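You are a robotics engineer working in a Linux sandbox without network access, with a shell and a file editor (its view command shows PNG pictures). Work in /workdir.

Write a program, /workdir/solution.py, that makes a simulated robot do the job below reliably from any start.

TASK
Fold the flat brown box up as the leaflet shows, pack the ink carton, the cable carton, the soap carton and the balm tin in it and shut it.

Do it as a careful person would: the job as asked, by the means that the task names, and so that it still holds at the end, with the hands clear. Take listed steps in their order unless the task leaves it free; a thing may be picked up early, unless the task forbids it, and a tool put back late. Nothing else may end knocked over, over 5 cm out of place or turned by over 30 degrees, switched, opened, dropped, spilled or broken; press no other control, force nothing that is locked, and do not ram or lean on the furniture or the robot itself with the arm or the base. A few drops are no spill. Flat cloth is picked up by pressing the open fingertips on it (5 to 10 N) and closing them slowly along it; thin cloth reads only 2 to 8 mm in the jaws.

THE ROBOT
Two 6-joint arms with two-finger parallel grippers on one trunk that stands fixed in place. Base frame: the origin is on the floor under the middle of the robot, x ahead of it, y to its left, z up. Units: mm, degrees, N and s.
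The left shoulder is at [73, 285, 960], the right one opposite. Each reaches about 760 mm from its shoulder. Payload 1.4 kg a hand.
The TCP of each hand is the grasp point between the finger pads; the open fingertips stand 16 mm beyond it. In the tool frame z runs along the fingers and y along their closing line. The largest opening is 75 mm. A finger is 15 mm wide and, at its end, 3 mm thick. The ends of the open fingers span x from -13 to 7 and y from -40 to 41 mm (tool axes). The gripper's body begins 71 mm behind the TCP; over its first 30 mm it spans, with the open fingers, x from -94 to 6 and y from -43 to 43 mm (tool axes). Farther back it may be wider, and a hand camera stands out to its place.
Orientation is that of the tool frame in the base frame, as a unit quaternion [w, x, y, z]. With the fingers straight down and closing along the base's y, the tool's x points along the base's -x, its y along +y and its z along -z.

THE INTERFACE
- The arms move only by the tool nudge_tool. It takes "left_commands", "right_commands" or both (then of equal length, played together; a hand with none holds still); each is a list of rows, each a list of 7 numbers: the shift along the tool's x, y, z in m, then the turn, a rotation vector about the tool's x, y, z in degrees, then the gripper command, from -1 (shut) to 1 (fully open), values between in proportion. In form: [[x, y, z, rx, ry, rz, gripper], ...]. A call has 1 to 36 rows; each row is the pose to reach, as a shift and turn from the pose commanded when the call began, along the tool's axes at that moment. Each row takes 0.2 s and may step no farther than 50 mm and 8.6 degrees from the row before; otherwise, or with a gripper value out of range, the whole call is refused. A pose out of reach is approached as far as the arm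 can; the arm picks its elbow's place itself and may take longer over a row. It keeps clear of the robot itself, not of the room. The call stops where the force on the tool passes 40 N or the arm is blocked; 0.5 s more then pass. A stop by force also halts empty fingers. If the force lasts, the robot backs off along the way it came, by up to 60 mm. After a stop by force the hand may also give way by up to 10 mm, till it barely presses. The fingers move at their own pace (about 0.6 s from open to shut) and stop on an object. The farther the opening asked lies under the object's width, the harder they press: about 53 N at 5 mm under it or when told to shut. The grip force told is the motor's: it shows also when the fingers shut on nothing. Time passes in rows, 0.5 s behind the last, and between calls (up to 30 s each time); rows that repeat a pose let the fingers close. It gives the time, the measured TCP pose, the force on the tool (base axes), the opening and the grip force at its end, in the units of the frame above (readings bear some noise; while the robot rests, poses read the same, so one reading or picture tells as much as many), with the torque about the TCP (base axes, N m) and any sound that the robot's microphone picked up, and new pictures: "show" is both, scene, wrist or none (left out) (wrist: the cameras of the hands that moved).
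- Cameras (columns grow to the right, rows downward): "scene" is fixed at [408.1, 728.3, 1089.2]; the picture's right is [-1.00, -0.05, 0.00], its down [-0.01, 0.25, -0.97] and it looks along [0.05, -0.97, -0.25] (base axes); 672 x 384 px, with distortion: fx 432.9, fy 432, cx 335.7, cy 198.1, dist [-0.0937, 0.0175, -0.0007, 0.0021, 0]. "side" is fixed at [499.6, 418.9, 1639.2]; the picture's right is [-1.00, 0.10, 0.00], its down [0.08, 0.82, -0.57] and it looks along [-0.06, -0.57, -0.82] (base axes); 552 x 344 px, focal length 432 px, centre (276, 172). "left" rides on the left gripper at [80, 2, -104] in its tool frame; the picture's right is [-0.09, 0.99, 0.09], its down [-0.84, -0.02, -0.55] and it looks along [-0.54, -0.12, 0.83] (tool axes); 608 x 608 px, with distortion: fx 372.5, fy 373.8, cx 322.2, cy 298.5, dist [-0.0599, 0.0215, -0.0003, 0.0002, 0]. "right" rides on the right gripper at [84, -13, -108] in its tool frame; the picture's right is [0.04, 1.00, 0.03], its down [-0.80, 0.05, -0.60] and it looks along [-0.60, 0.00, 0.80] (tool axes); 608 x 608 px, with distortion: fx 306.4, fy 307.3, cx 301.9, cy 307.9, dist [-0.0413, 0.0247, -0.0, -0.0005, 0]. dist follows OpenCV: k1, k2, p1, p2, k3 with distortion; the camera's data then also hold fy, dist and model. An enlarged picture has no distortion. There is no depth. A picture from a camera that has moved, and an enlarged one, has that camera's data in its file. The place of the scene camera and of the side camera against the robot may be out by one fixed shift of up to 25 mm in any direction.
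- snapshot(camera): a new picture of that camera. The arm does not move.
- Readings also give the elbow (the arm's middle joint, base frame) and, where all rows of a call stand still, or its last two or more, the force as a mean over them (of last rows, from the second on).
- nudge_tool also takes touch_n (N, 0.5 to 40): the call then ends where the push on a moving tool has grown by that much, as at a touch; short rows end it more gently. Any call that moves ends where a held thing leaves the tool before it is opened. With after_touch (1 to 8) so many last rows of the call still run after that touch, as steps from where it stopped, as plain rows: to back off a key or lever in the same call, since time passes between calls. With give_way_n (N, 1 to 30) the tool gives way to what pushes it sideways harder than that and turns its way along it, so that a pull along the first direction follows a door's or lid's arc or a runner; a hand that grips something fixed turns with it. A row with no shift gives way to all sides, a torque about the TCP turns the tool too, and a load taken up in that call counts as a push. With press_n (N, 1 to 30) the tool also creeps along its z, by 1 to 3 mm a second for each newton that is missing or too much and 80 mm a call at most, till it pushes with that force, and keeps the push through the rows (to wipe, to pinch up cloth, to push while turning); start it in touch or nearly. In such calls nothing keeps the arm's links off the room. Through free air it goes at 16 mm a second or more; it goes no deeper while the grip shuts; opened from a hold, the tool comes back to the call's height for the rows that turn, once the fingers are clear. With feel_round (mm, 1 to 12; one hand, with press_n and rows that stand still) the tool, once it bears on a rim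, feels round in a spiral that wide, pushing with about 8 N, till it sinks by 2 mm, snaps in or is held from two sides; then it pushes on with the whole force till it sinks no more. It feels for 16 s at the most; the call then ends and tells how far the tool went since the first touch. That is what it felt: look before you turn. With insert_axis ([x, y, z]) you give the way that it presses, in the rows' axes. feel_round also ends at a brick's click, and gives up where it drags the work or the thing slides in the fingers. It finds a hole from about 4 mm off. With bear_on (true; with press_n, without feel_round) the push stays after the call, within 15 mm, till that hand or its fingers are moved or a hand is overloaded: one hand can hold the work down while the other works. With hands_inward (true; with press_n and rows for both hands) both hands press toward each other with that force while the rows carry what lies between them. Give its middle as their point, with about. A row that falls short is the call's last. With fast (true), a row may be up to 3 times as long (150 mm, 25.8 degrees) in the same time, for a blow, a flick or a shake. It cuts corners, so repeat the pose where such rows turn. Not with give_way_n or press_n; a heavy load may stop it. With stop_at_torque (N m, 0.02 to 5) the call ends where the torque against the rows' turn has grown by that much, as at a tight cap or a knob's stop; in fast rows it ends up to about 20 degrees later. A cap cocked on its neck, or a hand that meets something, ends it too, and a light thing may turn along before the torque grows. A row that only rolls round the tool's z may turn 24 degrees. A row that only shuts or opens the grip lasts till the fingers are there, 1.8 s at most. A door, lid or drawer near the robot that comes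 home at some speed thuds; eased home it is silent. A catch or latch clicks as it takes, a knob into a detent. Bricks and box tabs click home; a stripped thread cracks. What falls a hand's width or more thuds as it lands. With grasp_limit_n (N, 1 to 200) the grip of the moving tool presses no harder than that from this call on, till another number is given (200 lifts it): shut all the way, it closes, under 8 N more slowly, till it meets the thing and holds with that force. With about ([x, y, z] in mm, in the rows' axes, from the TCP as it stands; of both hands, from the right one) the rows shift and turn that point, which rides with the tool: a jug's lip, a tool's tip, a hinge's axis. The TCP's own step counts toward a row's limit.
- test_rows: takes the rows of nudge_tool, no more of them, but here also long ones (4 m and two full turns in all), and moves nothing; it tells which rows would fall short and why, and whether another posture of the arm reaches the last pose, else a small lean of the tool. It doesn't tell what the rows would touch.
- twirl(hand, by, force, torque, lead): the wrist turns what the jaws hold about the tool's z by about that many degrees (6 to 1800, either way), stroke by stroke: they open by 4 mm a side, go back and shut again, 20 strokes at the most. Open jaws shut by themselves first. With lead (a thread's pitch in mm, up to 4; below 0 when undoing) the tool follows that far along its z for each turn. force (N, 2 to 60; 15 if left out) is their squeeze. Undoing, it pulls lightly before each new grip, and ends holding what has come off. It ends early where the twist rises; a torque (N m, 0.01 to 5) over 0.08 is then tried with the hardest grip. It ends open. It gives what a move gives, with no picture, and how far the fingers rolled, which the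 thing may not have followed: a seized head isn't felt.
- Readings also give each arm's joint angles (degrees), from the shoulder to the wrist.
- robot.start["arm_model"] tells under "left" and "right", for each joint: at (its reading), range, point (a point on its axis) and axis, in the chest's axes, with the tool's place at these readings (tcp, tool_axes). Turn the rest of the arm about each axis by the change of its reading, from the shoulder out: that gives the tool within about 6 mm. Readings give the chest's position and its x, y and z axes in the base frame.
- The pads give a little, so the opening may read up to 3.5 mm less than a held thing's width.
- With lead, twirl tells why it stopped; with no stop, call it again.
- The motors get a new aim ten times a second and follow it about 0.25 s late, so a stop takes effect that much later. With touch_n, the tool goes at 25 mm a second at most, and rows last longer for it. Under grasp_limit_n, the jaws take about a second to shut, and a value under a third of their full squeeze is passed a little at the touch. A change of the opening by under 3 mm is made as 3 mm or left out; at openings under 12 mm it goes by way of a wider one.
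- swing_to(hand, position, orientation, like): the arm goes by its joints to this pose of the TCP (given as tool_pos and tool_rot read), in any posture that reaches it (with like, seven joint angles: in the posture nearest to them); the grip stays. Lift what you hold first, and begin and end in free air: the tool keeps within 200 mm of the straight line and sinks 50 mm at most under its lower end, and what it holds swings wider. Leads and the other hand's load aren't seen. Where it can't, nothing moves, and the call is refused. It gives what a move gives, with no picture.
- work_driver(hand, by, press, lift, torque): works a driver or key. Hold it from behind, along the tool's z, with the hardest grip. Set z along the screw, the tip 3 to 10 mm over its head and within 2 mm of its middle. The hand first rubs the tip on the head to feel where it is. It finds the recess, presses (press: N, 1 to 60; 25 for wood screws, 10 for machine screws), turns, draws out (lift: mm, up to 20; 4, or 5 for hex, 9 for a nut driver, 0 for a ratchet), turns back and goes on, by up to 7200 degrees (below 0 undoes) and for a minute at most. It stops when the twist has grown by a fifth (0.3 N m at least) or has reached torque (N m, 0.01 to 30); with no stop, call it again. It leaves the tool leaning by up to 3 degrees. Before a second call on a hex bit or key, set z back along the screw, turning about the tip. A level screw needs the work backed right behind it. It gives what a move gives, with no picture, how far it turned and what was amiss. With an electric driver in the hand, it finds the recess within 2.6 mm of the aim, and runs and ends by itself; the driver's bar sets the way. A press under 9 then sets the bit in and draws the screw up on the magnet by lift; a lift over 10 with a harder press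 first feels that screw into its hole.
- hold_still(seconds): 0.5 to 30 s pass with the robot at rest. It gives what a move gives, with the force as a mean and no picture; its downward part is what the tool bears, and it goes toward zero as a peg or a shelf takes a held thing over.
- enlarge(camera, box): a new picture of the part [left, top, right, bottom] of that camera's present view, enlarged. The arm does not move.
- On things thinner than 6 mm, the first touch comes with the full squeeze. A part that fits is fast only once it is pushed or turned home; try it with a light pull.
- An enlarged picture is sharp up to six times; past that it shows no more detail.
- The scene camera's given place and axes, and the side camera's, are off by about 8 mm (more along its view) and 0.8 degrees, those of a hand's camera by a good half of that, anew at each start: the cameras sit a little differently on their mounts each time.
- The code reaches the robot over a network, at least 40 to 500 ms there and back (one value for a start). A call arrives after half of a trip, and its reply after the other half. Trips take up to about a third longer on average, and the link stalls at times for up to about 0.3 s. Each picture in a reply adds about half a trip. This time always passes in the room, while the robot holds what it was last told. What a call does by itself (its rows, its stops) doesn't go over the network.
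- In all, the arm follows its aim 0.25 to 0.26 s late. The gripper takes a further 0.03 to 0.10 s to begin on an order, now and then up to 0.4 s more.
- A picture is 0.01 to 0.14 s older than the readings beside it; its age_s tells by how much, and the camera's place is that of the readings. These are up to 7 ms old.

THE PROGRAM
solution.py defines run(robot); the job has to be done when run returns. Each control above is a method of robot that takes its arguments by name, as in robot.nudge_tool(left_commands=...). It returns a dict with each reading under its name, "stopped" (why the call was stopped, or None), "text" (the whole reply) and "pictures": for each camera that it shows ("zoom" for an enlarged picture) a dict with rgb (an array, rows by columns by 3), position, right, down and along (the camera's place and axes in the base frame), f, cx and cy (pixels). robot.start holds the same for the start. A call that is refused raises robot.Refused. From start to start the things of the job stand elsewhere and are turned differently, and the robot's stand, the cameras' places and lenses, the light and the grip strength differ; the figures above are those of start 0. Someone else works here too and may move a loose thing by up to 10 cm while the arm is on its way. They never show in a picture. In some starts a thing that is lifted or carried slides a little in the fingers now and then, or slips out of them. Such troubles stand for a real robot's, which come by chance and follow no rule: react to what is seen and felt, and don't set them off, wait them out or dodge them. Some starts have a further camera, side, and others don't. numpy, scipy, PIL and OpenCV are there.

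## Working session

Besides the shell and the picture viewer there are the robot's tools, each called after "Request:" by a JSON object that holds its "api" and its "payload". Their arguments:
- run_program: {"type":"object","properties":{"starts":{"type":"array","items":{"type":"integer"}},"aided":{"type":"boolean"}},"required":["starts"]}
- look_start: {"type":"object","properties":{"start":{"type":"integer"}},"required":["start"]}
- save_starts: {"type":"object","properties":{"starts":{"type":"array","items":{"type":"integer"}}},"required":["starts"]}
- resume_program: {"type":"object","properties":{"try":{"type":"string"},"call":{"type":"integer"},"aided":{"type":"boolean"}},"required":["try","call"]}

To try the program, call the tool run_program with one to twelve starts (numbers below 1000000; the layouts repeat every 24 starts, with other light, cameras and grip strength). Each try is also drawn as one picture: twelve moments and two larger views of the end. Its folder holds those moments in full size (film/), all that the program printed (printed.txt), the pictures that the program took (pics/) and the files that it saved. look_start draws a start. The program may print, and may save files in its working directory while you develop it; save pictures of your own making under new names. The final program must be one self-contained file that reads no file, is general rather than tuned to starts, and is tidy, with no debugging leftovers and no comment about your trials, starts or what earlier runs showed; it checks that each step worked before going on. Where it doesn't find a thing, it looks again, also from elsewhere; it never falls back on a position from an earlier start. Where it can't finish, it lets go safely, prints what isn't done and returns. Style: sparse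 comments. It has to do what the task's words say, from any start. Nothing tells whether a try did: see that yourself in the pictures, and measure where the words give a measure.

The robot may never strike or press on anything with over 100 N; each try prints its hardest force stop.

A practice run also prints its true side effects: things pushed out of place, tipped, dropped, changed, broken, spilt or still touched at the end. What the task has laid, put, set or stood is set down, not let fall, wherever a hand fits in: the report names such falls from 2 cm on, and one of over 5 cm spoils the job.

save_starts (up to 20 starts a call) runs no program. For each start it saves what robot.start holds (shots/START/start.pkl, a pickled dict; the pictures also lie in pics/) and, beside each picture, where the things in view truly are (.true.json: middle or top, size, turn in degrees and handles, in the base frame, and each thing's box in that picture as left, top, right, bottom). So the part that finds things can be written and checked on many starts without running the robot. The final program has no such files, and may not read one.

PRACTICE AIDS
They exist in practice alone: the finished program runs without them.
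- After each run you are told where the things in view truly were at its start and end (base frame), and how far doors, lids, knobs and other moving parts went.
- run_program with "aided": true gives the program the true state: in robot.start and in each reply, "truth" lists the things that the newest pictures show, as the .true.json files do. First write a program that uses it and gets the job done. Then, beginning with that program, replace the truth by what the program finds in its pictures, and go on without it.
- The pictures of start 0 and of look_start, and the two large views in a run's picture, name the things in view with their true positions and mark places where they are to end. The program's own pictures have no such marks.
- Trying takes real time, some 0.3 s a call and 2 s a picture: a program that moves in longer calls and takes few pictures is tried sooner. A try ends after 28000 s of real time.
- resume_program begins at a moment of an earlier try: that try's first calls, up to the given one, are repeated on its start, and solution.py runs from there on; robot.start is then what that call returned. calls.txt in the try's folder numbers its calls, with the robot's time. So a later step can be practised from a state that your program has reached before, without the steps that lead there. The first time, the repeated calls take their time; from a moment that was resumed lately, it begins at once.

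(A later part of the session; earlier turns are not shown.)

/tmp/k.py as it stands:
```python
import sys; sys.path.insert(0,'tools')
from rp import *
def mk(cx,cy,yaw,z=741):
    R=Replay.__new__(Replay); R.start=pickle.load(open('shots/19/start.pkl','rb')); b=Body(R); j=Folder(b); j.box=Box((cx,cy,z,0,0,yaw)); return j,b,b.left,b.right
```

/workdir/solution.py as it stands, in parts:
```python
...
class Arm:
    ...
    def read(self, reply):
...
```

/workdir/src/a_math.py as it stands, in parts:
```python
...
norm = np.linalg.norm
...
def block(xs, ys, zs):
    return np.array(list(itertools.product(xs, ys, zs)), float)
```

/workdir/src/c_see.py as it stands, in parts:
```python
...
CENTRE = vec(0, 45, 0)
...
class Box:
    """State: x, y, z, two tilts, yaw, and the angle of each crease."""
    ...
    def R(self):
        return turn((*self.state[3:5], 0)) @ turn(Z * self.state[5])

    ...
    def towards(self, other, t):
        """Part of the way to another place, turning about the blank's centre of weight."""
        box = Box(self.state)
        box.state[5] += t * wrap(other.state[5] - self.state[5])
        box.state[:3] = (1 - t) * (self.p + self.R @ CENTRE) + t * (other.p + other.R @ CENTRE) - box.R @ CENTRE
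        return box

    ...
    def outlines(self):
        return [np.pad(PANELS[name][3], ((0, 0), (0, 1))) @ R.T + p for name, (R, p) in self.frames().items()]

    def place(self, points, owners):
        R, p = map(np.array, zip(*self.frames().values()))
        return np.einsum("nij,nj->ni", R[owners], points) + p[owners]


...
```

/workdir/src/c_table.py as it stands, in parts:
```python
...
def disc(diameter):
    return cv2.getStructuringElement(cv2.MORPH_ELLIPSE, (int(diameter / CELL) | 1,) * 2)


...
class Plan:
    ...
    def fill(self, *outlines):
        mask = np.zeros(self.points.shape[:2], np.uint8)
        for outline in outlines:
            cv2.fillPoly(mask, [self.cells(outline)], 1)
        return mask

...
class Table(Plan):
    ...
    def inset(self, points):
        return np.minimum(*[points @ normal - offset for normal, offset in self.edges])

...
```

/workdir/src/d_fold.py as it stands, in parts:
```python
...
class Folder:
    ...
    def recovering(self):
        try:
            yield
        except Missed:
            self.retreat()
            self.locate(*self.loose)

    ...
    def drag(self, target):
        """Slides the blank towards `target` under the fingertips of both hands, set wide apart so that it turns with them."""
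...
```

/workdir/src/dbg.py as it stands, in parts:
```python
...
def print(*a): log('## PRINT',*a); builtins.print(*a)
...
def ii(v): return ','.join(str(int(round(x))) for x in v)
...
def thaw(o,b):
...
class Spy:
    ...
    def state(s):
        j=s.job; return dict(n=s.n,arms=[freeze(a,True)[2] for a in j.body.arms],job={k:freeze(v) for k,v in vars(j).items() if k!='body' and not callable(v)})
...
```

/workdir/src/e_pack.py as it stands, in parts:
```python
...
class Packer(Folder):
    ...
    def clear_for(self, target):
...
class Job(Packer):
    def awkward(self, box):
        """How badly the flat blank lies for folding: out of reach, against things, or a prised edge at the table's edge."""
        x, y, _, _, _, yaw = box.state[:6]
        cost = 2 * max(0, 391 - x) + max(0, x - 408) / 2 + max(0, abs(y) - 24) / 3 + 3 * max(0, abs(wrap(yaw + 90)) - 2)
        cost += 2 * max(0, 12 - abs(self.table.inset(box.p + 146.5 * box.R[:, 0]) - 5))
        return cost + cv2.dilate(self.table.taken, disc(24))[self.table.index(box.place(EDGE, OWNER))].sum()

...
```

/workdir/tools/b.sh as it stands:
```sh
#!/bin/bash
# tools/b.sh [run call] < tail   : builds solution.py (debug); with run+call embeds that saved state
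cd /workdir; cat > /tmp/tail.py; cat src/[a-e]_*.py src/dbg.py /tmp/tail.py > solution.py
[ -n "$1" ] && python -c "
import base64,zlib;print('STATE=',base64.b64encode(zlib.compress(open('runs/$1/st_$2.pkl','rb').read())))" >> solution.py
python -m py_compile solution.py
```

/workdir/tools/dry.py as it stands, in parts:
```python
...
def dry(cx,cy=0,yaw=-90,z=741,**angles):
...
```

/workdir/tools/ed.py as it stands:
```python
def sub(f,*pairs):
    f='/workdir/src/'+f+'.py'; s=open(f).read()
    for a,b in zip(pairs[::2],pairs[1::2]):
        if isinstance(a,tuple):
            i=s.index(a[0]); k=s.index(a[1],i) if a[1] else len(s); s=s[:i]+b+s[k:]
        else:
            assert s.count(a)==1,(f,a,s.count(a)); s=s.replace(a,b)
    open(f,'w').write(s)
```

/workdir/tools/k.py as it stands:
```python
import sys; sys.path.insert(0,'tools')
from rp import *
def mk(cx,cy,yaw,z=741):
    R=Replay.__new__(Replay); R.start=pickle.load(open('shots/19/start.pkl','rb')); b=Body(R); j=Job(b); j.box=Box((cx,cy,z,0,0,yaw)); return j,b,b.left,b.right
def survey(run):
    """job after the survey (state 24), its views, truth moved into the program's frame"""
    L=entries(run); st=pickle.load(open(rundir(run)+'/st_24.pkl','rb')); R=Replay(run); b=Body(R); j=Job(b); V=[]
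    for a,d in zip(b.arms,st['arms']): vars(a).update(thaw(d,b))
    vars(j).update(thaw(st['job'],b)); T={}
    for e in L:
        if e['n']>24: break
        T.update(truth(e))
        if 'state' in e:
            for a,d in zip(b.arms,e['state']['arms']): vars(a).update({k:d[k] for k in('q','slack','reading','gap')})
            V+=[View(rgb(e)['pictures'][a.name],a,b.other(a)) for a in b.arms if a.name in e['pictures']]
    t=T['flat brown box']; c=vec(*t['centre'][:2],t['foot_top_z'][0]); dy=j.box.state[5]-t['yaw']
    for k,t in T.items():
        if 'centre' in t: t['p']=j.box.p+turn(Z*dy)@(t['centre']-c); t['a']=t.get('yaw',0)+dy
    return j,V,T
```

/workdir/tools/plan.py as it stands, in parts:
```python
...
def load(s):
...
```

View /tmp/m.png

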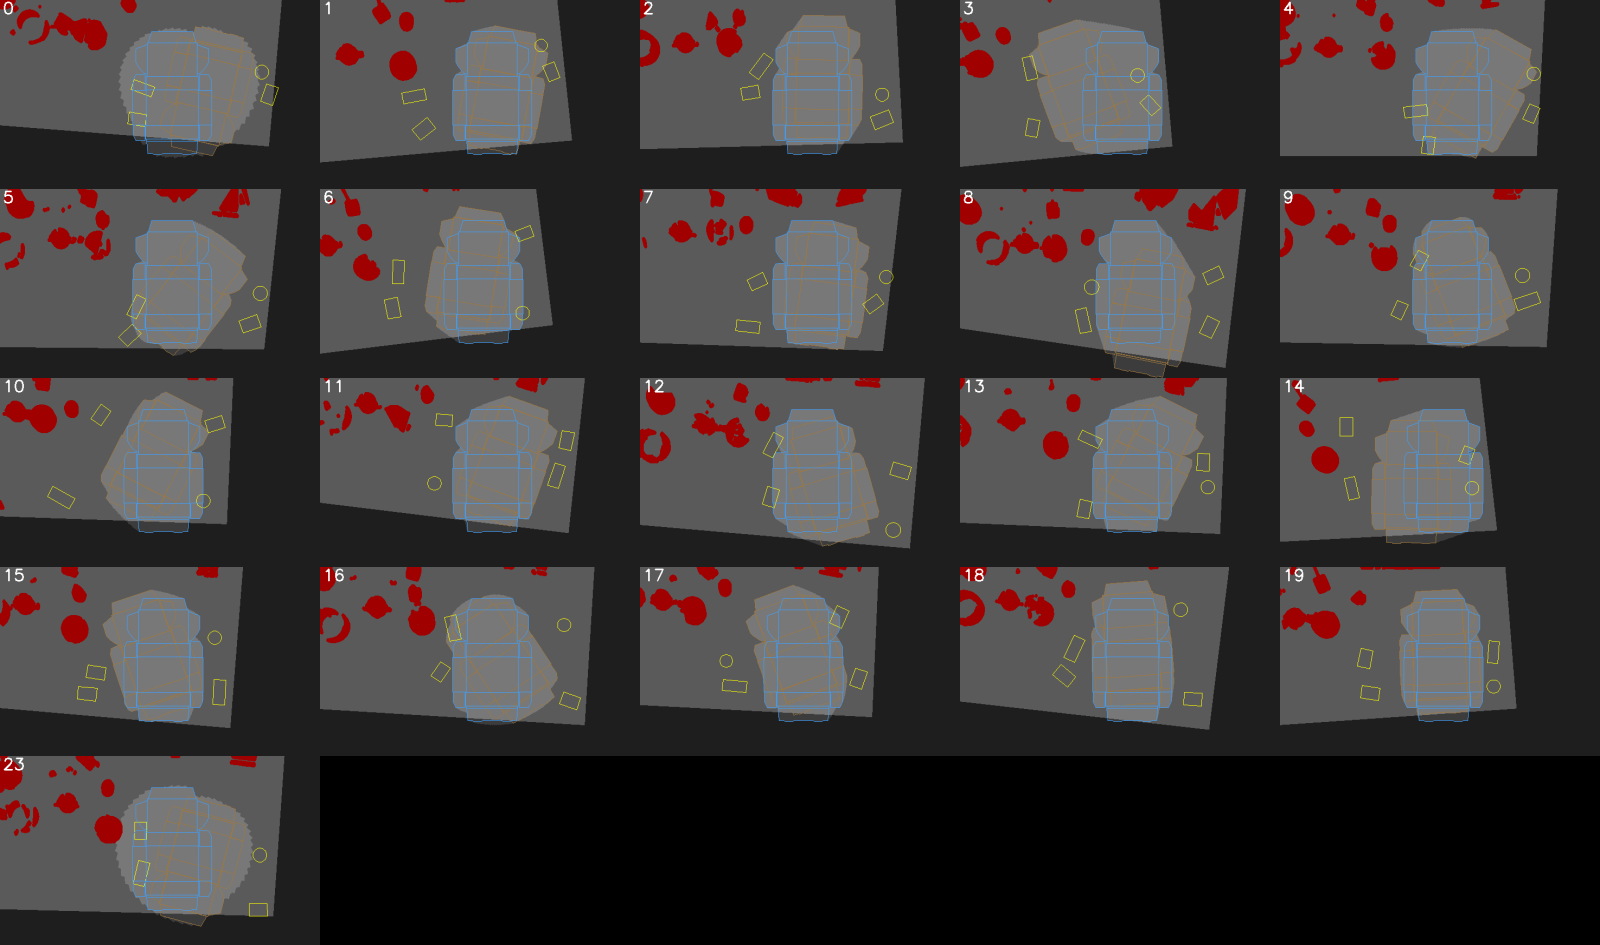

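```bash
cd /workdir && python - <<'E'
import sys; sys.path.insert(0,'tools')
from ed import sub
sub('e_pack', '''    def in_the_way(self, target):
        """Where the blank will slide and the hands will work, and the goods that lie there or on another."""
        swept = [outline for t in np.linspace(0, 1, 25) for outline in self.box.towards(target, t).outlines()]
        hands = target.p + block((-178, 178), (-200, 215), [0])[[0, 1, 3, 2]] @ target.R.T
        zone = cv2.dilate(self.table.fill(*swept), disc(30)) | self.table.fill(hands)
''', '''    def swept(self, via, target):
        boxes = [a.towards(b, t) for a, b in ((self.box, via), (via, target)) for t in np.linspace(0, 1, 25)]
        return self.table.fill(*[outline for box in boxes for outline in box.outlines()])

    def via(self, target):
        """`target`, or a place beside it where the blank can turn without sweeping over other things."""
        things = cv2.dilate(self.table.taken, disc(36))
        beside = [Box((*target.p - shift * Y, *target.state[3:])) for shift in range(20, 141, 20)]
        return min([target] + [box for box in beside if self.table.inset(box.p + box.R @ CENTRE) > 100],
                   key=lambda box: np.count_nonzero(self.swept(box, target) & things) + norm(box.p - target.p) / 2)

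    def in_the_way(self, target):
        """Where the blank will slide and the hands will work, and the goods that lie there or on another."""
        hands = target.p + block((-178, 178), (-200, 215), [0])[[0, 1, 3, 2]] @ target.R.T
        zone = cv2.dilate(self.swept(self.via(target), target), disc(30)) | self.table.fill(hands)
''',
'''        for count in range(16):
            self.clear_for(self.place)
            if self.awkward(self.box) < self.awkward(self.place) + 3 + count and''', '''        for count in range(24):
            self.clear_for(self.place)
            if self.awkward(self.box) < self.awkward(self.place) + 3 + count and''',
'''                with self.recovering():
                    self.drag(self.place)
''', '''                with self.recovering():
                    self.drag(self.via(self.place))
''')
E
cat > /tmp/tk2.py <<'E'
import sys; sys.path.insert(0,'/workdir/tools')
from dry import *
for s in range(24):
    fs=[f for k in range(4) for f in glob.glob(f'runs/0[67]*_start{s+24*k}/st_24.pkl')]
    if not fs: continue
    st=pickle.load(open(sorted(fs)[-1],'rb')); j,b,l,r=dry(400); vars(j).update(thaw(st['job'],b)); tb=j.table
    t0=time.time(); v=j.via(j.place); dt=time.time()-t0
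    d=cv2.distanceTransform(1-tb.taken,cv2.DIST_L2,3)*2
    print(s,ii((v.p-j.place.p)[1:2]),'clear %.0f'%d[j.swept(v,j.place)>0].min(),'inset %.0f'%tb.inset(v.p+v.R@CENTRE),'%.2fs'%dt,end=' | ')
E
python /tmp/tk2.py; echo; python tools/plan.py 23 0 8
```

```text
0 0 clear 86 inset 160 0.21s | 1 0 clear 117 inset 191 0.21s | 2 0 clear 123 inset 182 0.21s | 3 0 clear 88 inset 168 0.11s | 4 0 clear 69 inset 225 0.21s | 5 0 clear 52 inset 237 0.21s | 6 0 clear 57 inset 180 0.18s | 7 0 clear 46 inset 237 0.21s | 8 0 clear 17 inset 256 0.22s | 9 0 clear 57 inset 225 0.21s | 10 0 clear 79 inset 179 0.21s | 11 0 clear 43 inset 185 0.21s | 12 0 clear 41 inset 245 0.21s | 13 0 clear 26 inset 209 0.21s | 14 0 clear 125 inset 173 0.11s | 15 0 clear 53 inset 220 0.21s | 16 0 clear 50 inset 211 0.21s | 17 0 clear 60 inset 189 0.21s | 18 0 clear 44 inset 215 0.21s | 19 0 clear 76 inset 189 0.22s | 23 -60 clear 20 inset 231 0.22s | 
23 @400,-16 aw0; cabl:l t20 r0 s20>14; ink :l t20 r0 s22>-7; balm:r t20 r0 s0>13; |; cabl:l t20 r0 s14>48; ink :l t20 r0 s-7>40; soap:r t20 r0 s-79>-50; balm:r t20 r0 s0>-43 159s 3s
0 @400,-16 aw0; ink :l t20 r0 s-67>11; cabl:l t20 r0 s-85>-7; soap:r t10 r0 s-7>9; balm:r t20 r0 s0>-39; balm:l t20 r0 s0>5; |; cabl:l t20 r0 s-7>40; ink :l t20 r0 s11>48; soap:r t10 r0 s9>-43; balm:l t20 r0 s0>40 211s 8s
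8 @400,-28 aw1; cabl:l t10 r0 s40>20; balm:l t20 r0 s0>0; |; cabl:l t20 r0 s20>40; ink :r t20 r0 s-64>-43; soap:r t10 r0 s-25>-43; balm:l t20 r0 s0>40 138s 3s
```

View /tmp/m.png

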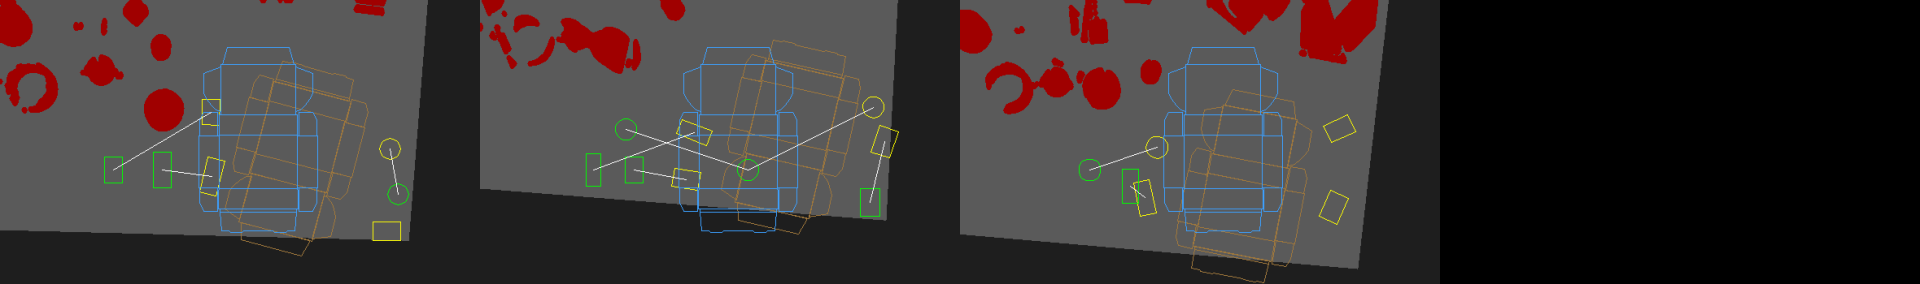

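```bash
cd /workdir && sed -i 's/things = cv2.dilate(self.table.taken, disc(36))/things = cv2.dilate(self.table.taken, disc(50))/' src/e_pack.py && python /tmp/tk2.py | tr '|' '\n' | awk '$2!=0' && tools/b.sh < tools/layout.txt
```

```text
 23 -80 clear 31 inset 232 0.24s 
 
```

Request:
{"api": "run_program", "payload": {"starts": [23,47,8], "aided": true}}

```text
start 23: the program ran to its end; ended at 295 s after 157 calls; force stops 0; side effects: none; picture: runs/080_start23/film.png
truly, at the start (base frame, mm): flat brown box middle [458.0, -116.0, 748.0], turned 76.0 degrees; ink carton middle [521.0, 103.0, 755.0], turned -93.0 degrees; flat brown box inside top [456.0, -116.0, 749.0], turned 76.0 degrees; cable carton middle [362.0, 99.0, 754.0], turned -103.0 degrees; soap carton middle [231.0, -330.0, 755.0], turned -1.0 degrees; balm tin middle [431.0, -336.0, 755.0], turned 130.0 degrees; flat brown box left back ear middle [339.0, -211.0, 748.0], turned to -0.0 degrees (shut 90.0, open 0.0); flat brown box left side middle [428.0, -234.0, 748.0], turned to -0.0 degrees (shut 90.0, open 0.0); flat brown box left lid wing middle [255.0, -178.0, 748.0], turned to 0.0 degrees (shut 90.0, open 0.0); flat brown box back wall middle [369.0, -93.0, 748.0], turned to -0.1 degrees (shut 90.0, open 0.0); flat brown box left front ear middle [517.0, -257.0, 748.0], turned to -0.0 degrees (shut 90.0, open 0.0); flat brown box lid middle [285.0, -72.0, 748.0], turned to 0.1 degrees (shut 90.0, open 0.0); flat brown box front wall middle [547.0, -139.0, 748.0], turned to -0.1 degrees (shut 90.0, open 0.0); flat brown box lid flap middle [206.0, -51.0, 748.0], turned to -0.0 degrees (shut 90.0, open 0.0); flat brown box wall top middle [574.0, -146.0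, 748.0], turned to 0.0 degrees (shut 90.0, open 0.0); hub cover middle [518.0, 221.0, 759.0], turned 143.0 degrees
truly, at the end (base frame, mm): flat brown box middle [403.0, -17.0, 748.0], turned -87.0 degrees; ink carton middle [383.0, 322.0, 755.0], turned -89.0 degrees; flat brown box inside top [405.0, -17.0, 749.0], turned -87.0 degrees; cable carton middle [381.0, 222.0, 754.0], turned -89.0 degrees; soap carton middle [231.0, -330.0, 755.0], turned -1.0 degrees; balm tin middle [329.0, -359.0, 755.0], turned 137.0 degrees; flat brown box right side middle [410.0, -139.0, 748.0], turned to -0.0 degrees (shut 90.0, open 0.0); flat brown box left side middle [396.0, 104.0, 748.0], turned to -0.0 degrees (shut 90.0, open 0.0); flat brown box right back ear middle [501.0, -133.0, 748.0], turned to 0.1 degrees (shut 90.0, open 0.0); flat brown box left back ear middle [487.0, 109.0, 748.0], turned to 0.0 degrees (shut 90.0, open 0.0); hub cover middle [518.0, 221.0, 759.0], turned 143.0 degrees; flat brown box right front ear middle [318.0, -144.0, 748.0], turned to 0.0 degrees (shut 90.0, open 0.0); flat brown box left front ear middle [304.0, 99.0, 748.0], turned to 0.0 degrees (shut 90.0, open 0.0); flat brown box back wall middle [495.0, -12.0, 748.0], turned to -0.0 degrees (shut 90.0, open 0.0); flat brown box left lid wing middle [578.0, 104.0, 748.0], turned to 0.0 degrees (shut 90.0, open 0.0); flat brown box right lid wing middle [591.0, -117.0, 748.0], turned to 0.1 degrees (shut 90.0, open 0.0)
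truly, parts that move: flat brown box left back ear turns from 90 (shut) to 0 (open) degrees: -0 at the start, -0 to -0 on the way, 0 at the end; flat brown box left side turns from 90 (shut) to 0 (open) degrees: -0 at the start, -0 to -0 on the way, -0 at the end; flat brown box left lid wing turns from 90 (shut) to 0 (open) degrees: 0 at the start, 0 to 0 on the way, 0 at the end; flat brown box back wall turns from 90 (shut) to 0 (open) degrees: -0.1 at the start, -0.1 to 0 on the way, -0 at the end; flat brown box left front ear turns from 90 (shut) to 0 (open) degrees: -0 at the start, -0 to 0.2 on the way, 0 at the end; flat brown box lid turns from 90 (shut) to 0 (open) degrees: 0.1 at the start, -0 to 0.1 on the way, -0 at the end; flat brown box front wall turns from 90 (shut) to 0 (open) degrees: -0.1 at the start, -0.1 to -0 on the way, 0 at the end; flat brown box lid flap turns from 90 (shut) to 0 (open) degrees: -0 at the start, -0 to -0 on the way, 0 at the end

start 47: the program ran to its end; ended at 303 s after 151 calls; force stops 0; side effects: none; picture: runs/080_start47/film.png
truly, at the start (base frame, mm): flat brown box middle [458.0, -116.0, 748.0], turned 76.0 degrees; ink carton middle [521.0, 103.0, 755.0], turned -93.0 degrees; flat brown box inside top [456.0, -116.0, 749.0], turned 76.0 degrees; cable carton middle [362.0, 99.0, 754.0], turned -103.0 degrees; soap carton middle [231.0, -330.0, 755.0], turned -1.0 degrees; balm tin middle [431.0, -336.0, 755.0], turned 130.0 degrees; flat brown box left back ear middle [339.0, -211.0, 748.0], turned to -0.0 degrees (shut 90.0, open 0.0); flat brown box left lid wing middle [255.0, -178.0, 748.0], turned to 0.0 degrees (shut 90.0, open 0.0); flat brown box left side middle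 [428.0, -234.0, 748.0], turned to -0.0 degrees (shut 90.0, open 0.0); flat brown box back wall middle [369.0, -93.0, 748.0], turned to -0.1 degrees (shut 90.0, open 0.0); flat brown box lid middle [285.0, -72.0, 748.0], turned to 0.1 degrees (shut 90.0, open 0.0); flat brown box left front ear middle [517.0, -257.0, 748.0], turned to -0.0 degrees (shut 90.0, open 0.0); flat brown box lid flap middle [206.0, -51.0, 748.0], turned to -0.0 degrees (shut 90.0, open 0.0); hub cover middle [518.0, 221.0, 759.0], turned 143.0 degrees; flat brown box front wall middle [547.0, -139.0, 748.0], turned to -0.1 degrees (shut 90.0, open 0.0); wheel tyre middle [572.0, 541.0, 758.0], turned -78.0 degrees
truly, at the end (base frame, mm): flat brown box middle [401.0, -16.0, 748.0], turned -88.0 degrees; ink carton middle [382.0, 343.0, 755.0], turned -90.0 degrees; flat brown box inside top [403.0, -16.0, 749.0], turned -88.0 degrees; cable carton middle [386.0, 223.0, 754.0], turned -90.0 degrees; soap carton middle [231.0, -330.0, 755.0], turned -1.0 degrees; balm tin middle [502.0, -375.0, 755.0], turned 136.0 degrees; flat brown box right side middle [406.0, -138.0, 748.0], turned to -0.0 degrees (shut 90.0, open 0.0); flat brown box left side middle [397.0, 105.0, 748.0], turned to -0.0 degrees (shut 90.0, open 0.0); flat brown box right back ear middle [497.0, -134.0, 748.0], turned to 0.0 degrees (shut 90.0, open 0.0); flat brown box left back ear middle [488.0, 109.0, 748.0], turned to 0.0 degrees (shut 90.0, open 0.0); hub cover middle [518.0, 221.0, 759.0], turned 143.0 degrees; flat brown box right front ear middle [313.0, -141.0, 748.0], turned to 0.0 degrees (shut 90.0, open 0.0); flat brown box left front ear middle [305.0, 102.0, 748.0], turned to 0.0 degrees (shut 90.0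, open 0.0); flat brown box back wall middle [493.0, -13.0, 748.0], turned to -0.0 degrees (shut 90.0, open 0.0); flat brown box right lid wing middle [587.0, -120.0, 748.0], turned to 0.0 degrees (shut 90.0, open 0.0); flat brown box left lid wing middle [578.0, 101.0, 748.0], turned to 0.1 degrees (shut 90.0, open 0.0)
truly, parts that move: flat brown box left back ear turns from 90 (shut) to 0 (open) degrees: -0 at the start, -0 to -0 on the way, 0 at the end; flat brown box left lid wing turns from 90 (shut) to 0 (open) degrees: 0 at the start, 0 to 0.1 on the way, 0.1 at the end; flat brown box left side turns from 90 (shut) to 0 (open) degrees: -0 at the start, -0 to -0 on the way, -0 at the end; flat brown box back wall turns from 90 (shut) to 0 (open) degrees: -0.1 at the start, -0.1 to 0 on the way, -0 at the end; flat brown box lid turns from 90 (shut) to 0 (open) degrees: 0.1 at the start, -0 to 0.1 on the way, -0 at the end; flat brown box left front ear turns from 90 (shut) to 0 (open) degrees: -0 at the start, -0 to 0.1 on the way, 0 at the end; flat brown box lid flap turns from 90 (shut) to 0 (open) degrees: -0 at the start, -0 to -0 on the way, 0 at the end; flat brown box front wall turns from 90 (shut) to 0 (open) degrees: -0.1 at the start, -0.1 to 0 on the way, 0 at the end

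start 8: the program ran to its end; ended at 168 s after 90 calls; force stops 0; side effects: none; picture: runs/080_start8/film.png
truly, at the start (base frame, mm): flat brown box middle [296.0, -70.0, 738.0], turned -101.0 degrees; ink carton middle [489.0, -312.0, 745.0], turned -154.0 degrees; flat brown box inside top [297.0, -71.0, 739.0], turned -101.0 degrees; cable carton middle [318.0, 167.0, 745.0], turned -77.0 degrees; soap carton middle [297.0, -298.0, 745.0], turned -115.0 degrees; balm tin middle [441.0, 138.0, 746.0], turned 108.0 degrees; flat brown box right back ear middle [362.0, -207.0, 738.0], turned to -0.0 degrees (shut 90.0, open 0.0); flat brown box right side middle [272.0, -190.0, 738.0], turned to -0.0 degrees (shut 90.0, open 0.0); flat brown box right lid wing middle [452.0, -214.0, 738.0], turned to 0.0 degrees (shut 90.0, open 0.0); flat brown box back wall middle [386.0, -88.0, 738.0], turned to -0.1 degrees (shut 90.0, open 0.0); flat brown box left front ear middle [228.0, 67.0, 738.0], turned to -0.0 degrees (shut 90.0, open 0.0); flat brown box left side middle [319.0, 49.0, 738.0], turned to -0.0 degrees (shut 90.0, open 0.0); flat brown box right front ear middle [182.0, -172.0, 738.0], turned to -0.0 degrees (shut 90.0, open 0.0); flat brown box lid middle [471.0, -104.0, 738.0], turned to 0.1 degrees (shut 90.0, open 0.0); flat brown box front wall middle [205.0, -53.0, 738.0], turned to -0.1 degrees (shut 90.0, open 0.0); flat brown box wall top middle [178.0, -47.0, 738.0], turned to 0.0 degrees (shut 90.0, open 0.0)
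truly, at the end (base frame, mm): flat brown box middle [408.0, -30.0, 738.0], turned -91.0 degrees; ink carton middle [489.0, -312.0, 745.0], turned -154.0 degrees; flat brown box inside top [409.0, -30.0, 739.0], turned -91.0 degrees; cable carton middle [367.0, 225.0, 745.0], turned -90.0 degrees; soap carton middle [297.0, -298.0, 745.0], turned -115.0 degrees; balm tin middle [486.0, 204.0, 746.0], turned 132.0 degrees; flat brown box right side middle [405.0, -151.0, 738.0], turned to -0.0 degrees (shut 90.0, open 0.0); flat brown box right back ear middle [496.0, -153.0, 738.0], turned to 0.0 degrees (shut 90.0, open 0.0); flat brown box left side middle [410.0, 92.0, 738.0], turned to -0.0 degrees (shut 90.0, open 0.0); flat brown box left back ear middle [501.0, 90.0, 738.0], turned to 0.0 degrees (shut 90.0, open 0.0); flat brown box right front ear middle [313.0, -149.0, 738.0], turned to 0.0 degrees (shut 90.0, open 0.0); flat brown box left front ear middle [318.0, 94.0, 738.0], turned to 0.0 degrees (shut 90.0, open 0.0); flat brown box back wall middle [499.0, -32.0, 738.0], turned to -0.0 degrees (shut 90.0, open 0.0); flat brown box right lid wing middle [587.0, -144.0, 738.0], turned to 0.0 degrees (shut 90.0, open 0.0); flat brown box front wall middle [316.0, -28.0, 738.0], turned to 0.0 degrees (shut 90.0, open 0.0); hub cover middle [579.0, 275.0, 748.0], turned 51.0 degrees
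truly, parts that move: flat brown box right back ear turns from 90 (shut) to 0 (open) degrees: -0 at the start, -0 to -0 on the way, 0 at the end; flat brown box right side turns from 90 (shut) to 0 (open) degrees: -0 at the start, -0 to -0 on the way, -0 at the end; flat brown box right lid wing turns from 90 (shut) to 0 (open) degrees: 0 at the start, 0 to 0 on the way, 0 at the end; flat brown box back wall turns from 90 (shut) to 0 (open) degrees: -0.1 at the start, -0.1 to 0 on the way, -0 at the end; flat brown box left front ear turns from 90 (shut) to 0 (open) degrees: -0 at the start, -0 to -0 on the way, 0 at the end; flat brown box left side turns from 90 (shut) to 0 (open) degrees: -0 at the start, -0 to -0 on the way, -0 at the end; flat brown box right front ear turns from 90 (shut) to 0 (open) degrees: -0 at the start, -0 to -0 on the way, 0 at the end; flat brown box lid turns from 90 (shut) to 0 (open) degrees: 0.1 at the start, 0 to 0.1 on the way, 0 at the end
```

```bash
cd /workdir; cat src/[a-e]_*.py > solution.py && python - <<'E'
s=open('solution.py').read().rstrip()+'\n'
open('solution.py','w').write(s)
E
python -m py_compile solution.py && diff old/solution_078.py solution.py; cp src/[a-e]_*.py old/src_ctx13/; ls runs | sed 's/.*start//' | sort -n | uniq | tr '\n' ' '
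```

```text
1677a1678,1688
>     def swept(self, via, target):
>         boxes = [a.towards(b, t) for a, b in ((self.box, via), (via, target)) for t in np.linspace(0, 1, 25)]
>         return self.table.fill(*[outline for box in boxes for outline in box.outlines()])
> 
>     def via(self, target):
>         """`target`, or a place beside it where the blank can turn without sweeping over other things."""
>         things = cv2.dilate(self.table.taken, disc(50))
>         beside = [Box((*target.p - shift * Y, *target.state[3:])) for shift in range(20, 141, 20)]
>         return min([target] + [box for box in beside if self.table.inset(box.p + box.R @ CENTRE) > 100],
>                    key=lambda box: np.count_nonzero(self.swept(box, target) & things) + norm(box.p - target.p) / 2)
> 
1680d1690
<         swept = [outline for t in np.linspace(0, 1, 25) for outline in self.box.towards(target, t).outlines()]
1682c1692
<         zone = cv2.dilate(self.table.fill(*swept), disc(30)) | self.table.fill(hands)
---
>         zone = cv2.dilate(self.swept(self.via(target), target), disc(30)) | self.table.fill(hands)
1747c1757
<         for count in range(16):
---
>         for count in range(24):
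1755c1765
<                     self.drag(self.place)
---
>                     self.drag(self.via(self.place))
1838,1839d1847
< 
< 
0 1 2 3 4 5 6 7 8 9 10 11 12 13 14 15 16 17 18 19 20 21 22 23 24 25 26 27 28 29 30 31 32 33 34 35 36 37 38 39 40 41 42 43 47 48 49 50 51 52 53 54 55 56 57 58 59 60 61 62 63 64 65 66 67 72 73 74 75 76 77 78 79 80 81 82 83 84 85 86 87 88 89 
```

Request:
{"api": "run_program", "payload": {"starts": [71,96,99,100,101,102,104,106,107,109,110,45]}}

```text
start 71: the program ran to its end; ended at 1019 s after 429 calls; force stops 0; side effects: none; picture: runs/081_start71/film.png
truly, at the start (base frame, mm): flat brown box middle [458.0, -116.0, 748.0], turned 76.0 degrees; ink carton middle [521.0, 103.0, 755.0], turned -93.0 degrees; flat brown box inside top [456.0, -116.0, 749.0], turned 76.0 degrees; cable carton middle [362.0, 99.0, 754.0], turned -103.0 degrees; soap carton middle [231.0, -330.0, 755.0], turned -1.0 degrees; balm tin middle [431.0, -336.0, 755.0], turned 130.0 degrees; flat brown box right lid wing middle [310.0, 36.0, 748.0], turned to 0.0 degrees (shut 90.0, open 0.0); flat brown box left back ear middle [339.0, -211.0, 748.0], turned to -0.0 degrees (shut 90.0, open 0.0); flat brown box left side middle [428.0, -234.0, 748.0], turned to -0.0 degrees (shut 90.0, open 0.0); flat brown box lid flap middle [206.0, -51.0, 748.0], turned to -0.0 degrees (shut 90.0, open 0.0); flat brown box lid middle [285.0, -72.0, 748.0], turned to 0.1 degrees (shut 90.0, open 0.0); flat brown box left lid wing middle [255.0, -178.0, 748.0], turned to 0.0 degrees (shut 90.0, open 0.0); flat brown box right back ear middle [400.0, 24.0, 748.0], turned to -0.0 degrees (shut 90.0, open 0.0); flat brown box back wall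 middle [369.0, -93.0, 748.0], turned to -0.1 degrees (shut 90.0, open 0.0); flat brown box left front ear middle [517.0, -257.0, 748.0], turned to -0.0 degrees (shut 90.0, open 0.0); flat brown box right side middle [488.0, 2.0, 748.0], turned to -0.0 degrees (shut 90.0, open 0.0)
truly, at the end (base frame, mm): flat brown box middle [368.0, -2.0, 748.0], turned -89.0 degrees; ink carton middle [377.0, 40.0, 758.0], turned -89.0 degrees; cable carton middle [380.0, -36.0, 757.0], turned -89.0 degrees; soap carton middle [375.0, 39.0, 776.0], turned 88.0 degrees; balm tin middle [379.0, -37.0, 774.0], turned 149.0 degrees; flat brown box right side middle [371.0, -98.0, 773.0], turned to 89.6 degrees (shut 90.0, open 0.0); flat brown box right lid wing middle [375.0, -93.0, 777.0], turned to 90.4 degrees (shut 90.0, open 0.0); flat brown box right front ear middle [307.0, -71.0, 773.0], turned to 89.6 degrees (shut 90.0, open 0.0); flat brown box left side middle [366.0, 95.0, 773.0], turned to 89.5 degrees (shut 90.0, open 0.0); flat brown box left lid wing middle [370.0, 87.0, 777.0], turned to 98.9 degrees (shut 90.0, open 0.0); flat brown box left front ear middle [303.0, 64.0, 773.0], turned to 89.6 degrees (shut 90.0, open 0.0); hub cover middle [518.0, 221.0, 759.0], turned 143.0 degrees; flat brown box right back ear middle [433.0, -69.0, 773.0], turned to 89.5 degrees (shut 90.0, open 0.0); flat brown box left back ear middle [430.0, 69.0, 773.0], turned to 89.5 degrees (shut 90.0, open 0.0); flat brown box wall top middle [305.0, -3.0, 798.0], turned to 88.8 degrees (shut 90.0, open 0.0); flat brown box front wall middle [301.0, -3.0, 773.0], turned to 89.4 degrees (shut 90.0, open 0.0)
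truly, parts that move: flat brown box right lid wing turns from 90 (shut) to 0 (open) degrees: 0 at the start, 0 to 172 on the way, 90.4 at the end; flat brown box left back ear turns from 90 (shut) to 0 (open) degrees: -0 at the start, -71.4 to 150.3 on the way, 89.5 at the end; flat brown box left side turns from 90 (shut) to 0 (open) degrees: -0 at the start, -0 to 158.8 on the way, 89.5 at the end; flat brown box lid flap turns from 90 (shut) to 0 (open) degrees: -0 at the start, -0 to 107.5 on the way, 85.9 at the end; flat brown box lid turns from 90 (shut) to 0 (open) degrees: 0.1 at the start, -0.1 to 93.9 on the way, 93.9 at the end; flat brown box left lid wing turns from 90 (shut) to 0 (open) degrees: 0 at the start, 0 to 164.8 on the way, 98.9 at the end; flat brown box right back ear turns from 90 (shut) to 0 (open) degrees: -0 at the start, -72 to 152.3 on the way, 89.5 at the end; flat brown box back wall turns from 90 (shut) to 0 (open) degrees: -0.1 at the start, -0.9 to 90.5 on the way, 88 at the end

start 96: the program ran to its end; ended at 1038 s after 428 calls; force stops 0; side effects: none; picture: runs/081_start96/film.png
truly, at the start (base frame, mm): flat brown box middle [513.0, -147.0, 742.0], turned 78.0 degrees; ink carton middle [355.0, 115.0, 749.0], turned 169.0 degrees; flat brown box inside top [511.0, -147.0, 744.0], turned 78.0 degrees; cable carton middle [472.0, 96.0, 749.0], turned 160.0 degrees; soap carton middle [449.0, -369.0, 750.0], turned 72.0 degrees; balm tin middle [535.0, -343.0, 750.0], turned -176.0 degrees; flat brown box left lid wing middle [312.0, -216.0, 742.0], turned to 0.0 degrees (shut 90.0, open 0.0); flat brown box left back ear middle [397.0, -246.0, 742.0], turned to -0.0 degrees (shut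 90.0, open 0.0); flat brown box lid middle [339.0, -109.0, 742.0], turned to 0.1 degrees (shut 90.0, open 0.0); flat brown box back wall middle [423.0, -128.0, 742.0], turned to -0.1 degrees (shut 90.0, open 0.0); flat brown box lid flap middle [259.0, -91.0, 742.0], turned to -0.0 degrees (shut 90.0, open 0.0); flat brown box left side middle [486.0, -266.0, 742.0], turned to -0.0 degrees (shut 90.0, open 0.0); flat brown box right lid wing middle [360.0, 0.0, 742.0], turned to 0.0 degrees (shut 90.0, open 0.0); flat brown box left front ear middle [577.0, -286.0, 742.0], turned to -0.0 degrees (shut 90.0, open 0.0); flat brown box right back ear middle [450.0, -9.0, 742.0], turned to -0.0 degrees (shut 90.0, open 0.0); flat brown box front wall middle [602.0, -167.0, 742.0], turned to -0.1 degrees (shut 90.0, open 0.0)
truly, at the end (base frame, mm): flat brown box middle [368.0, -2.0, 742.0], turned -89.0 degrees; ink carton middle [376.0, -37.0, 752.0], turned -87.0 degrees; flat brown box inside top [370.0, -2.0, 744.0], turned -89.0 degrees; cable carton middle [375.0, 39.0, 752.0], turned -88.0 degrees; soap carton middle [378.0, -39.0, 770.0], turned 91.0 degrees; balm tin middle [380.0, 35.0, 769.0], turned -162.0 degrees; flat brown box right side middle [370.0, -99.0, 767.0], turned to 89.6 degrees (shut 90.0, open 0.0); flat brown box right lid wing middle [375.0, -94.0, 771.0], turned to 90.5 degrees (shut 90.0, open 0.0); flat brown box right front ear middle [306.0, -71.0, 767.0], turned to 89.6 degrees (shut 90.0, open 0.0); flat brown box left side middle [367.0, 94.0, 767.0], turned to 89.6 degrees (shut 90.0, open 0.0); flat brown box left lid wing middle [371.0, 88.0, 772.0], turned to 95.4 degrees (shut 90.0, open 0.0); flat brown box left front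 ear middle [304.0, 64.0, 767.0], turned to 89.6 degrees (shut 90.0, open 0.0); flat brown box right back ear middle [433.0, -70.0, 767.0], turned to 89.4 degrees (shut 90.0, open 0.0); flat brown box wall top middle [305.0, -4.0, 792.0], turned to 88.0 degrees (shut 90.0, open 0.0); flat brown box left back ear middle [431.0, 67.0, 767.0], turned to 89.4 degrees (shut 90.0, open 0.0); flat brown box front wall middle [302.0, -4.0, 767.0], turned to 89.4 degrees (shut 90.0, open 0.0)
truly, parts that move: flat brown box left lid wing turns from 90 (shut) to 0 (open) degrees: 0 at the start, 0 to 162.9 on the way, 95.4 at the end; flat brown box left back ear turns from 90 (shut) to 0 (open) degrees: -0 at the start, -69.1 to 150.6 on the way, 89.4 at the end; flat brown box lid turns from 90 (shut) to 0 (open) degrees: 0.1 at the start, -0.1 to 94.3 on the way, 94.3 at the end; flat brown box back wall turns from 90 (shut) to 0 (open) degrees: -0.1 at the start, -0.9 to 90.5 on the way, 87.6 at the end; flat brown box lid flap turns from 90 (shut) to 0 (open) degrees: -0 at the start, -0 to 111.7 on the way, 85.4 at the end; flat brown box left side turns from 90 (shut) to 0 (open) degrees: -0 at the start, -0 to 158.1 on the way, 89.6 at the end; flat brown box right lid wing turns from 90 (shut) to 0 (open) degrees: 0 at the start, 0 to 172 on the way, 90.5 at the end; flat brown box left front ear turns from 90 (shut) to 0 (open) degrees: -0 at the start, -69.2 to 150.9 on the way, 89.6 at the end

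start 99: the program ran to its end; ended at 1070 s after 396 calls; force stops 0; side effects: none; picture: runs/081_start99/film.png
truly, at the start (base frame, mm): flat brown box middle [428.0, 166.0, 740.0], turned -70.0 degrees; ink carton middle [312.0, 352.0, 747.0], turned 75.0 degrees; flat brown box inside top [429.0, 167.0, 741.0], turned -70.0 degrees; cable carton middle [535.0, 362.0, 749.0], turned -78.0 degrees; soap carton middle [400.0, -81.0, 747.0], turned -45.0 degrees; balm tin middle [511.0, -33.0, 747.0], turned -42.0 degrees; flat brown box left side middle [386.0, 281.0, 740.0], turned to -0.0 degrees (shut 90.0, open 0.0); flat brown box left front ear middle [299.0, 249.0, 740.0], turned to -0.0 degrees (shut 90.0, open 0.0); flat brown box left back ear middle [472.0, 312.0, 740.0], turned to 0.0 degrees (shut 90.0, open 0.0); flat brown box front wall middle [342.0, 135.0, 740.0], turned to -0.0 degrees (shut 90.0, open 0.0); flat brown box left lid wing middle [560.0, 332.0, 740.0], turned to -0.0 degrees (shut 90.0, open 0.0); flat brown box back wall middle [514.0, 198.0, 740.0], turned to -0.0 degrees (shut 90.0, open 0.0); flat brown box wall top middle [315.0, 125.0, 740.0], turned to 0.0 degrees (shut 90.0, open 0.0); flat brown box inner wall middle [289.0, 116.0, 740.0], turned to 0.0 degrees (shut 90.0, open 0.0); flat brown box lid middle [595.0, 227.0, 740.0], turned to 0.0 degrees (shut 90.0, open 0.0); hub cover middle [546.0, 544.0, 751.0], turned 50.0 degrees
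truly, at the end (base frame, mm): flat brown box middle [361.0, 25.0, 740.0], turned -89.0 degrees; ink carton middle [364.0, -12.0, 750.0], turned 91.0 degrees; flat brown box inside top [362.0, 25.0, 741.0], turned -89.0 degrees; cable carton middle [366.0, 66.0, 750.0], turned -89.0 degrees; soap carton middle [370.0, -11.0, 768.0], turned 91.0 degrees; balm tin middle [371.0, 63.0, 768.0], turned -19.0 degrees; flat brown box left side middle [360.0, 122.0, 765.0], turned to 89.5 degrees (shut 90.0, open 0.0); flat brown box left lid wing middle [364.0, 114.0, 770.0], turned to 99.6 degrees (shut 90.0, open 0.0); flat brown box left front ear middle [297.0, 92.0, 765.0], turned to 89.6 degrees (shut 90.0, open 0.0); flat brown box right side middle [362.0, -72.0, 765.0], turned to 89.5 degrees (shut 90.0, open 0.0); flat brown box right lid wing middle [366.0, -67.0, 770.0], turned to 90.9 degrees (shut 90.0, open 0.0); flat brown box left back ear middle [423.0, 94.0, 765.0], turned to 89.4 degrees (shut 90.0, open 0.0); flat brown box right front ear middle [298.0, -43.0, 765.0], turned to 89.6 degrees (shut 90.0, open 0.0); flat brown box wall top middle [297.0, 24.0, 790.0], turned to 87.9 degrees (shut 90.0, open 0.0); flat brown box front wall middle [294.0, 24.0, 765.0], turned to 89.4 degrees (shut 90.0, open 0.0); flat brown box inner wall middle [301.0, 24.0, 766.0], turned to 91.3 degrees (shut 90.0, open 0.0)
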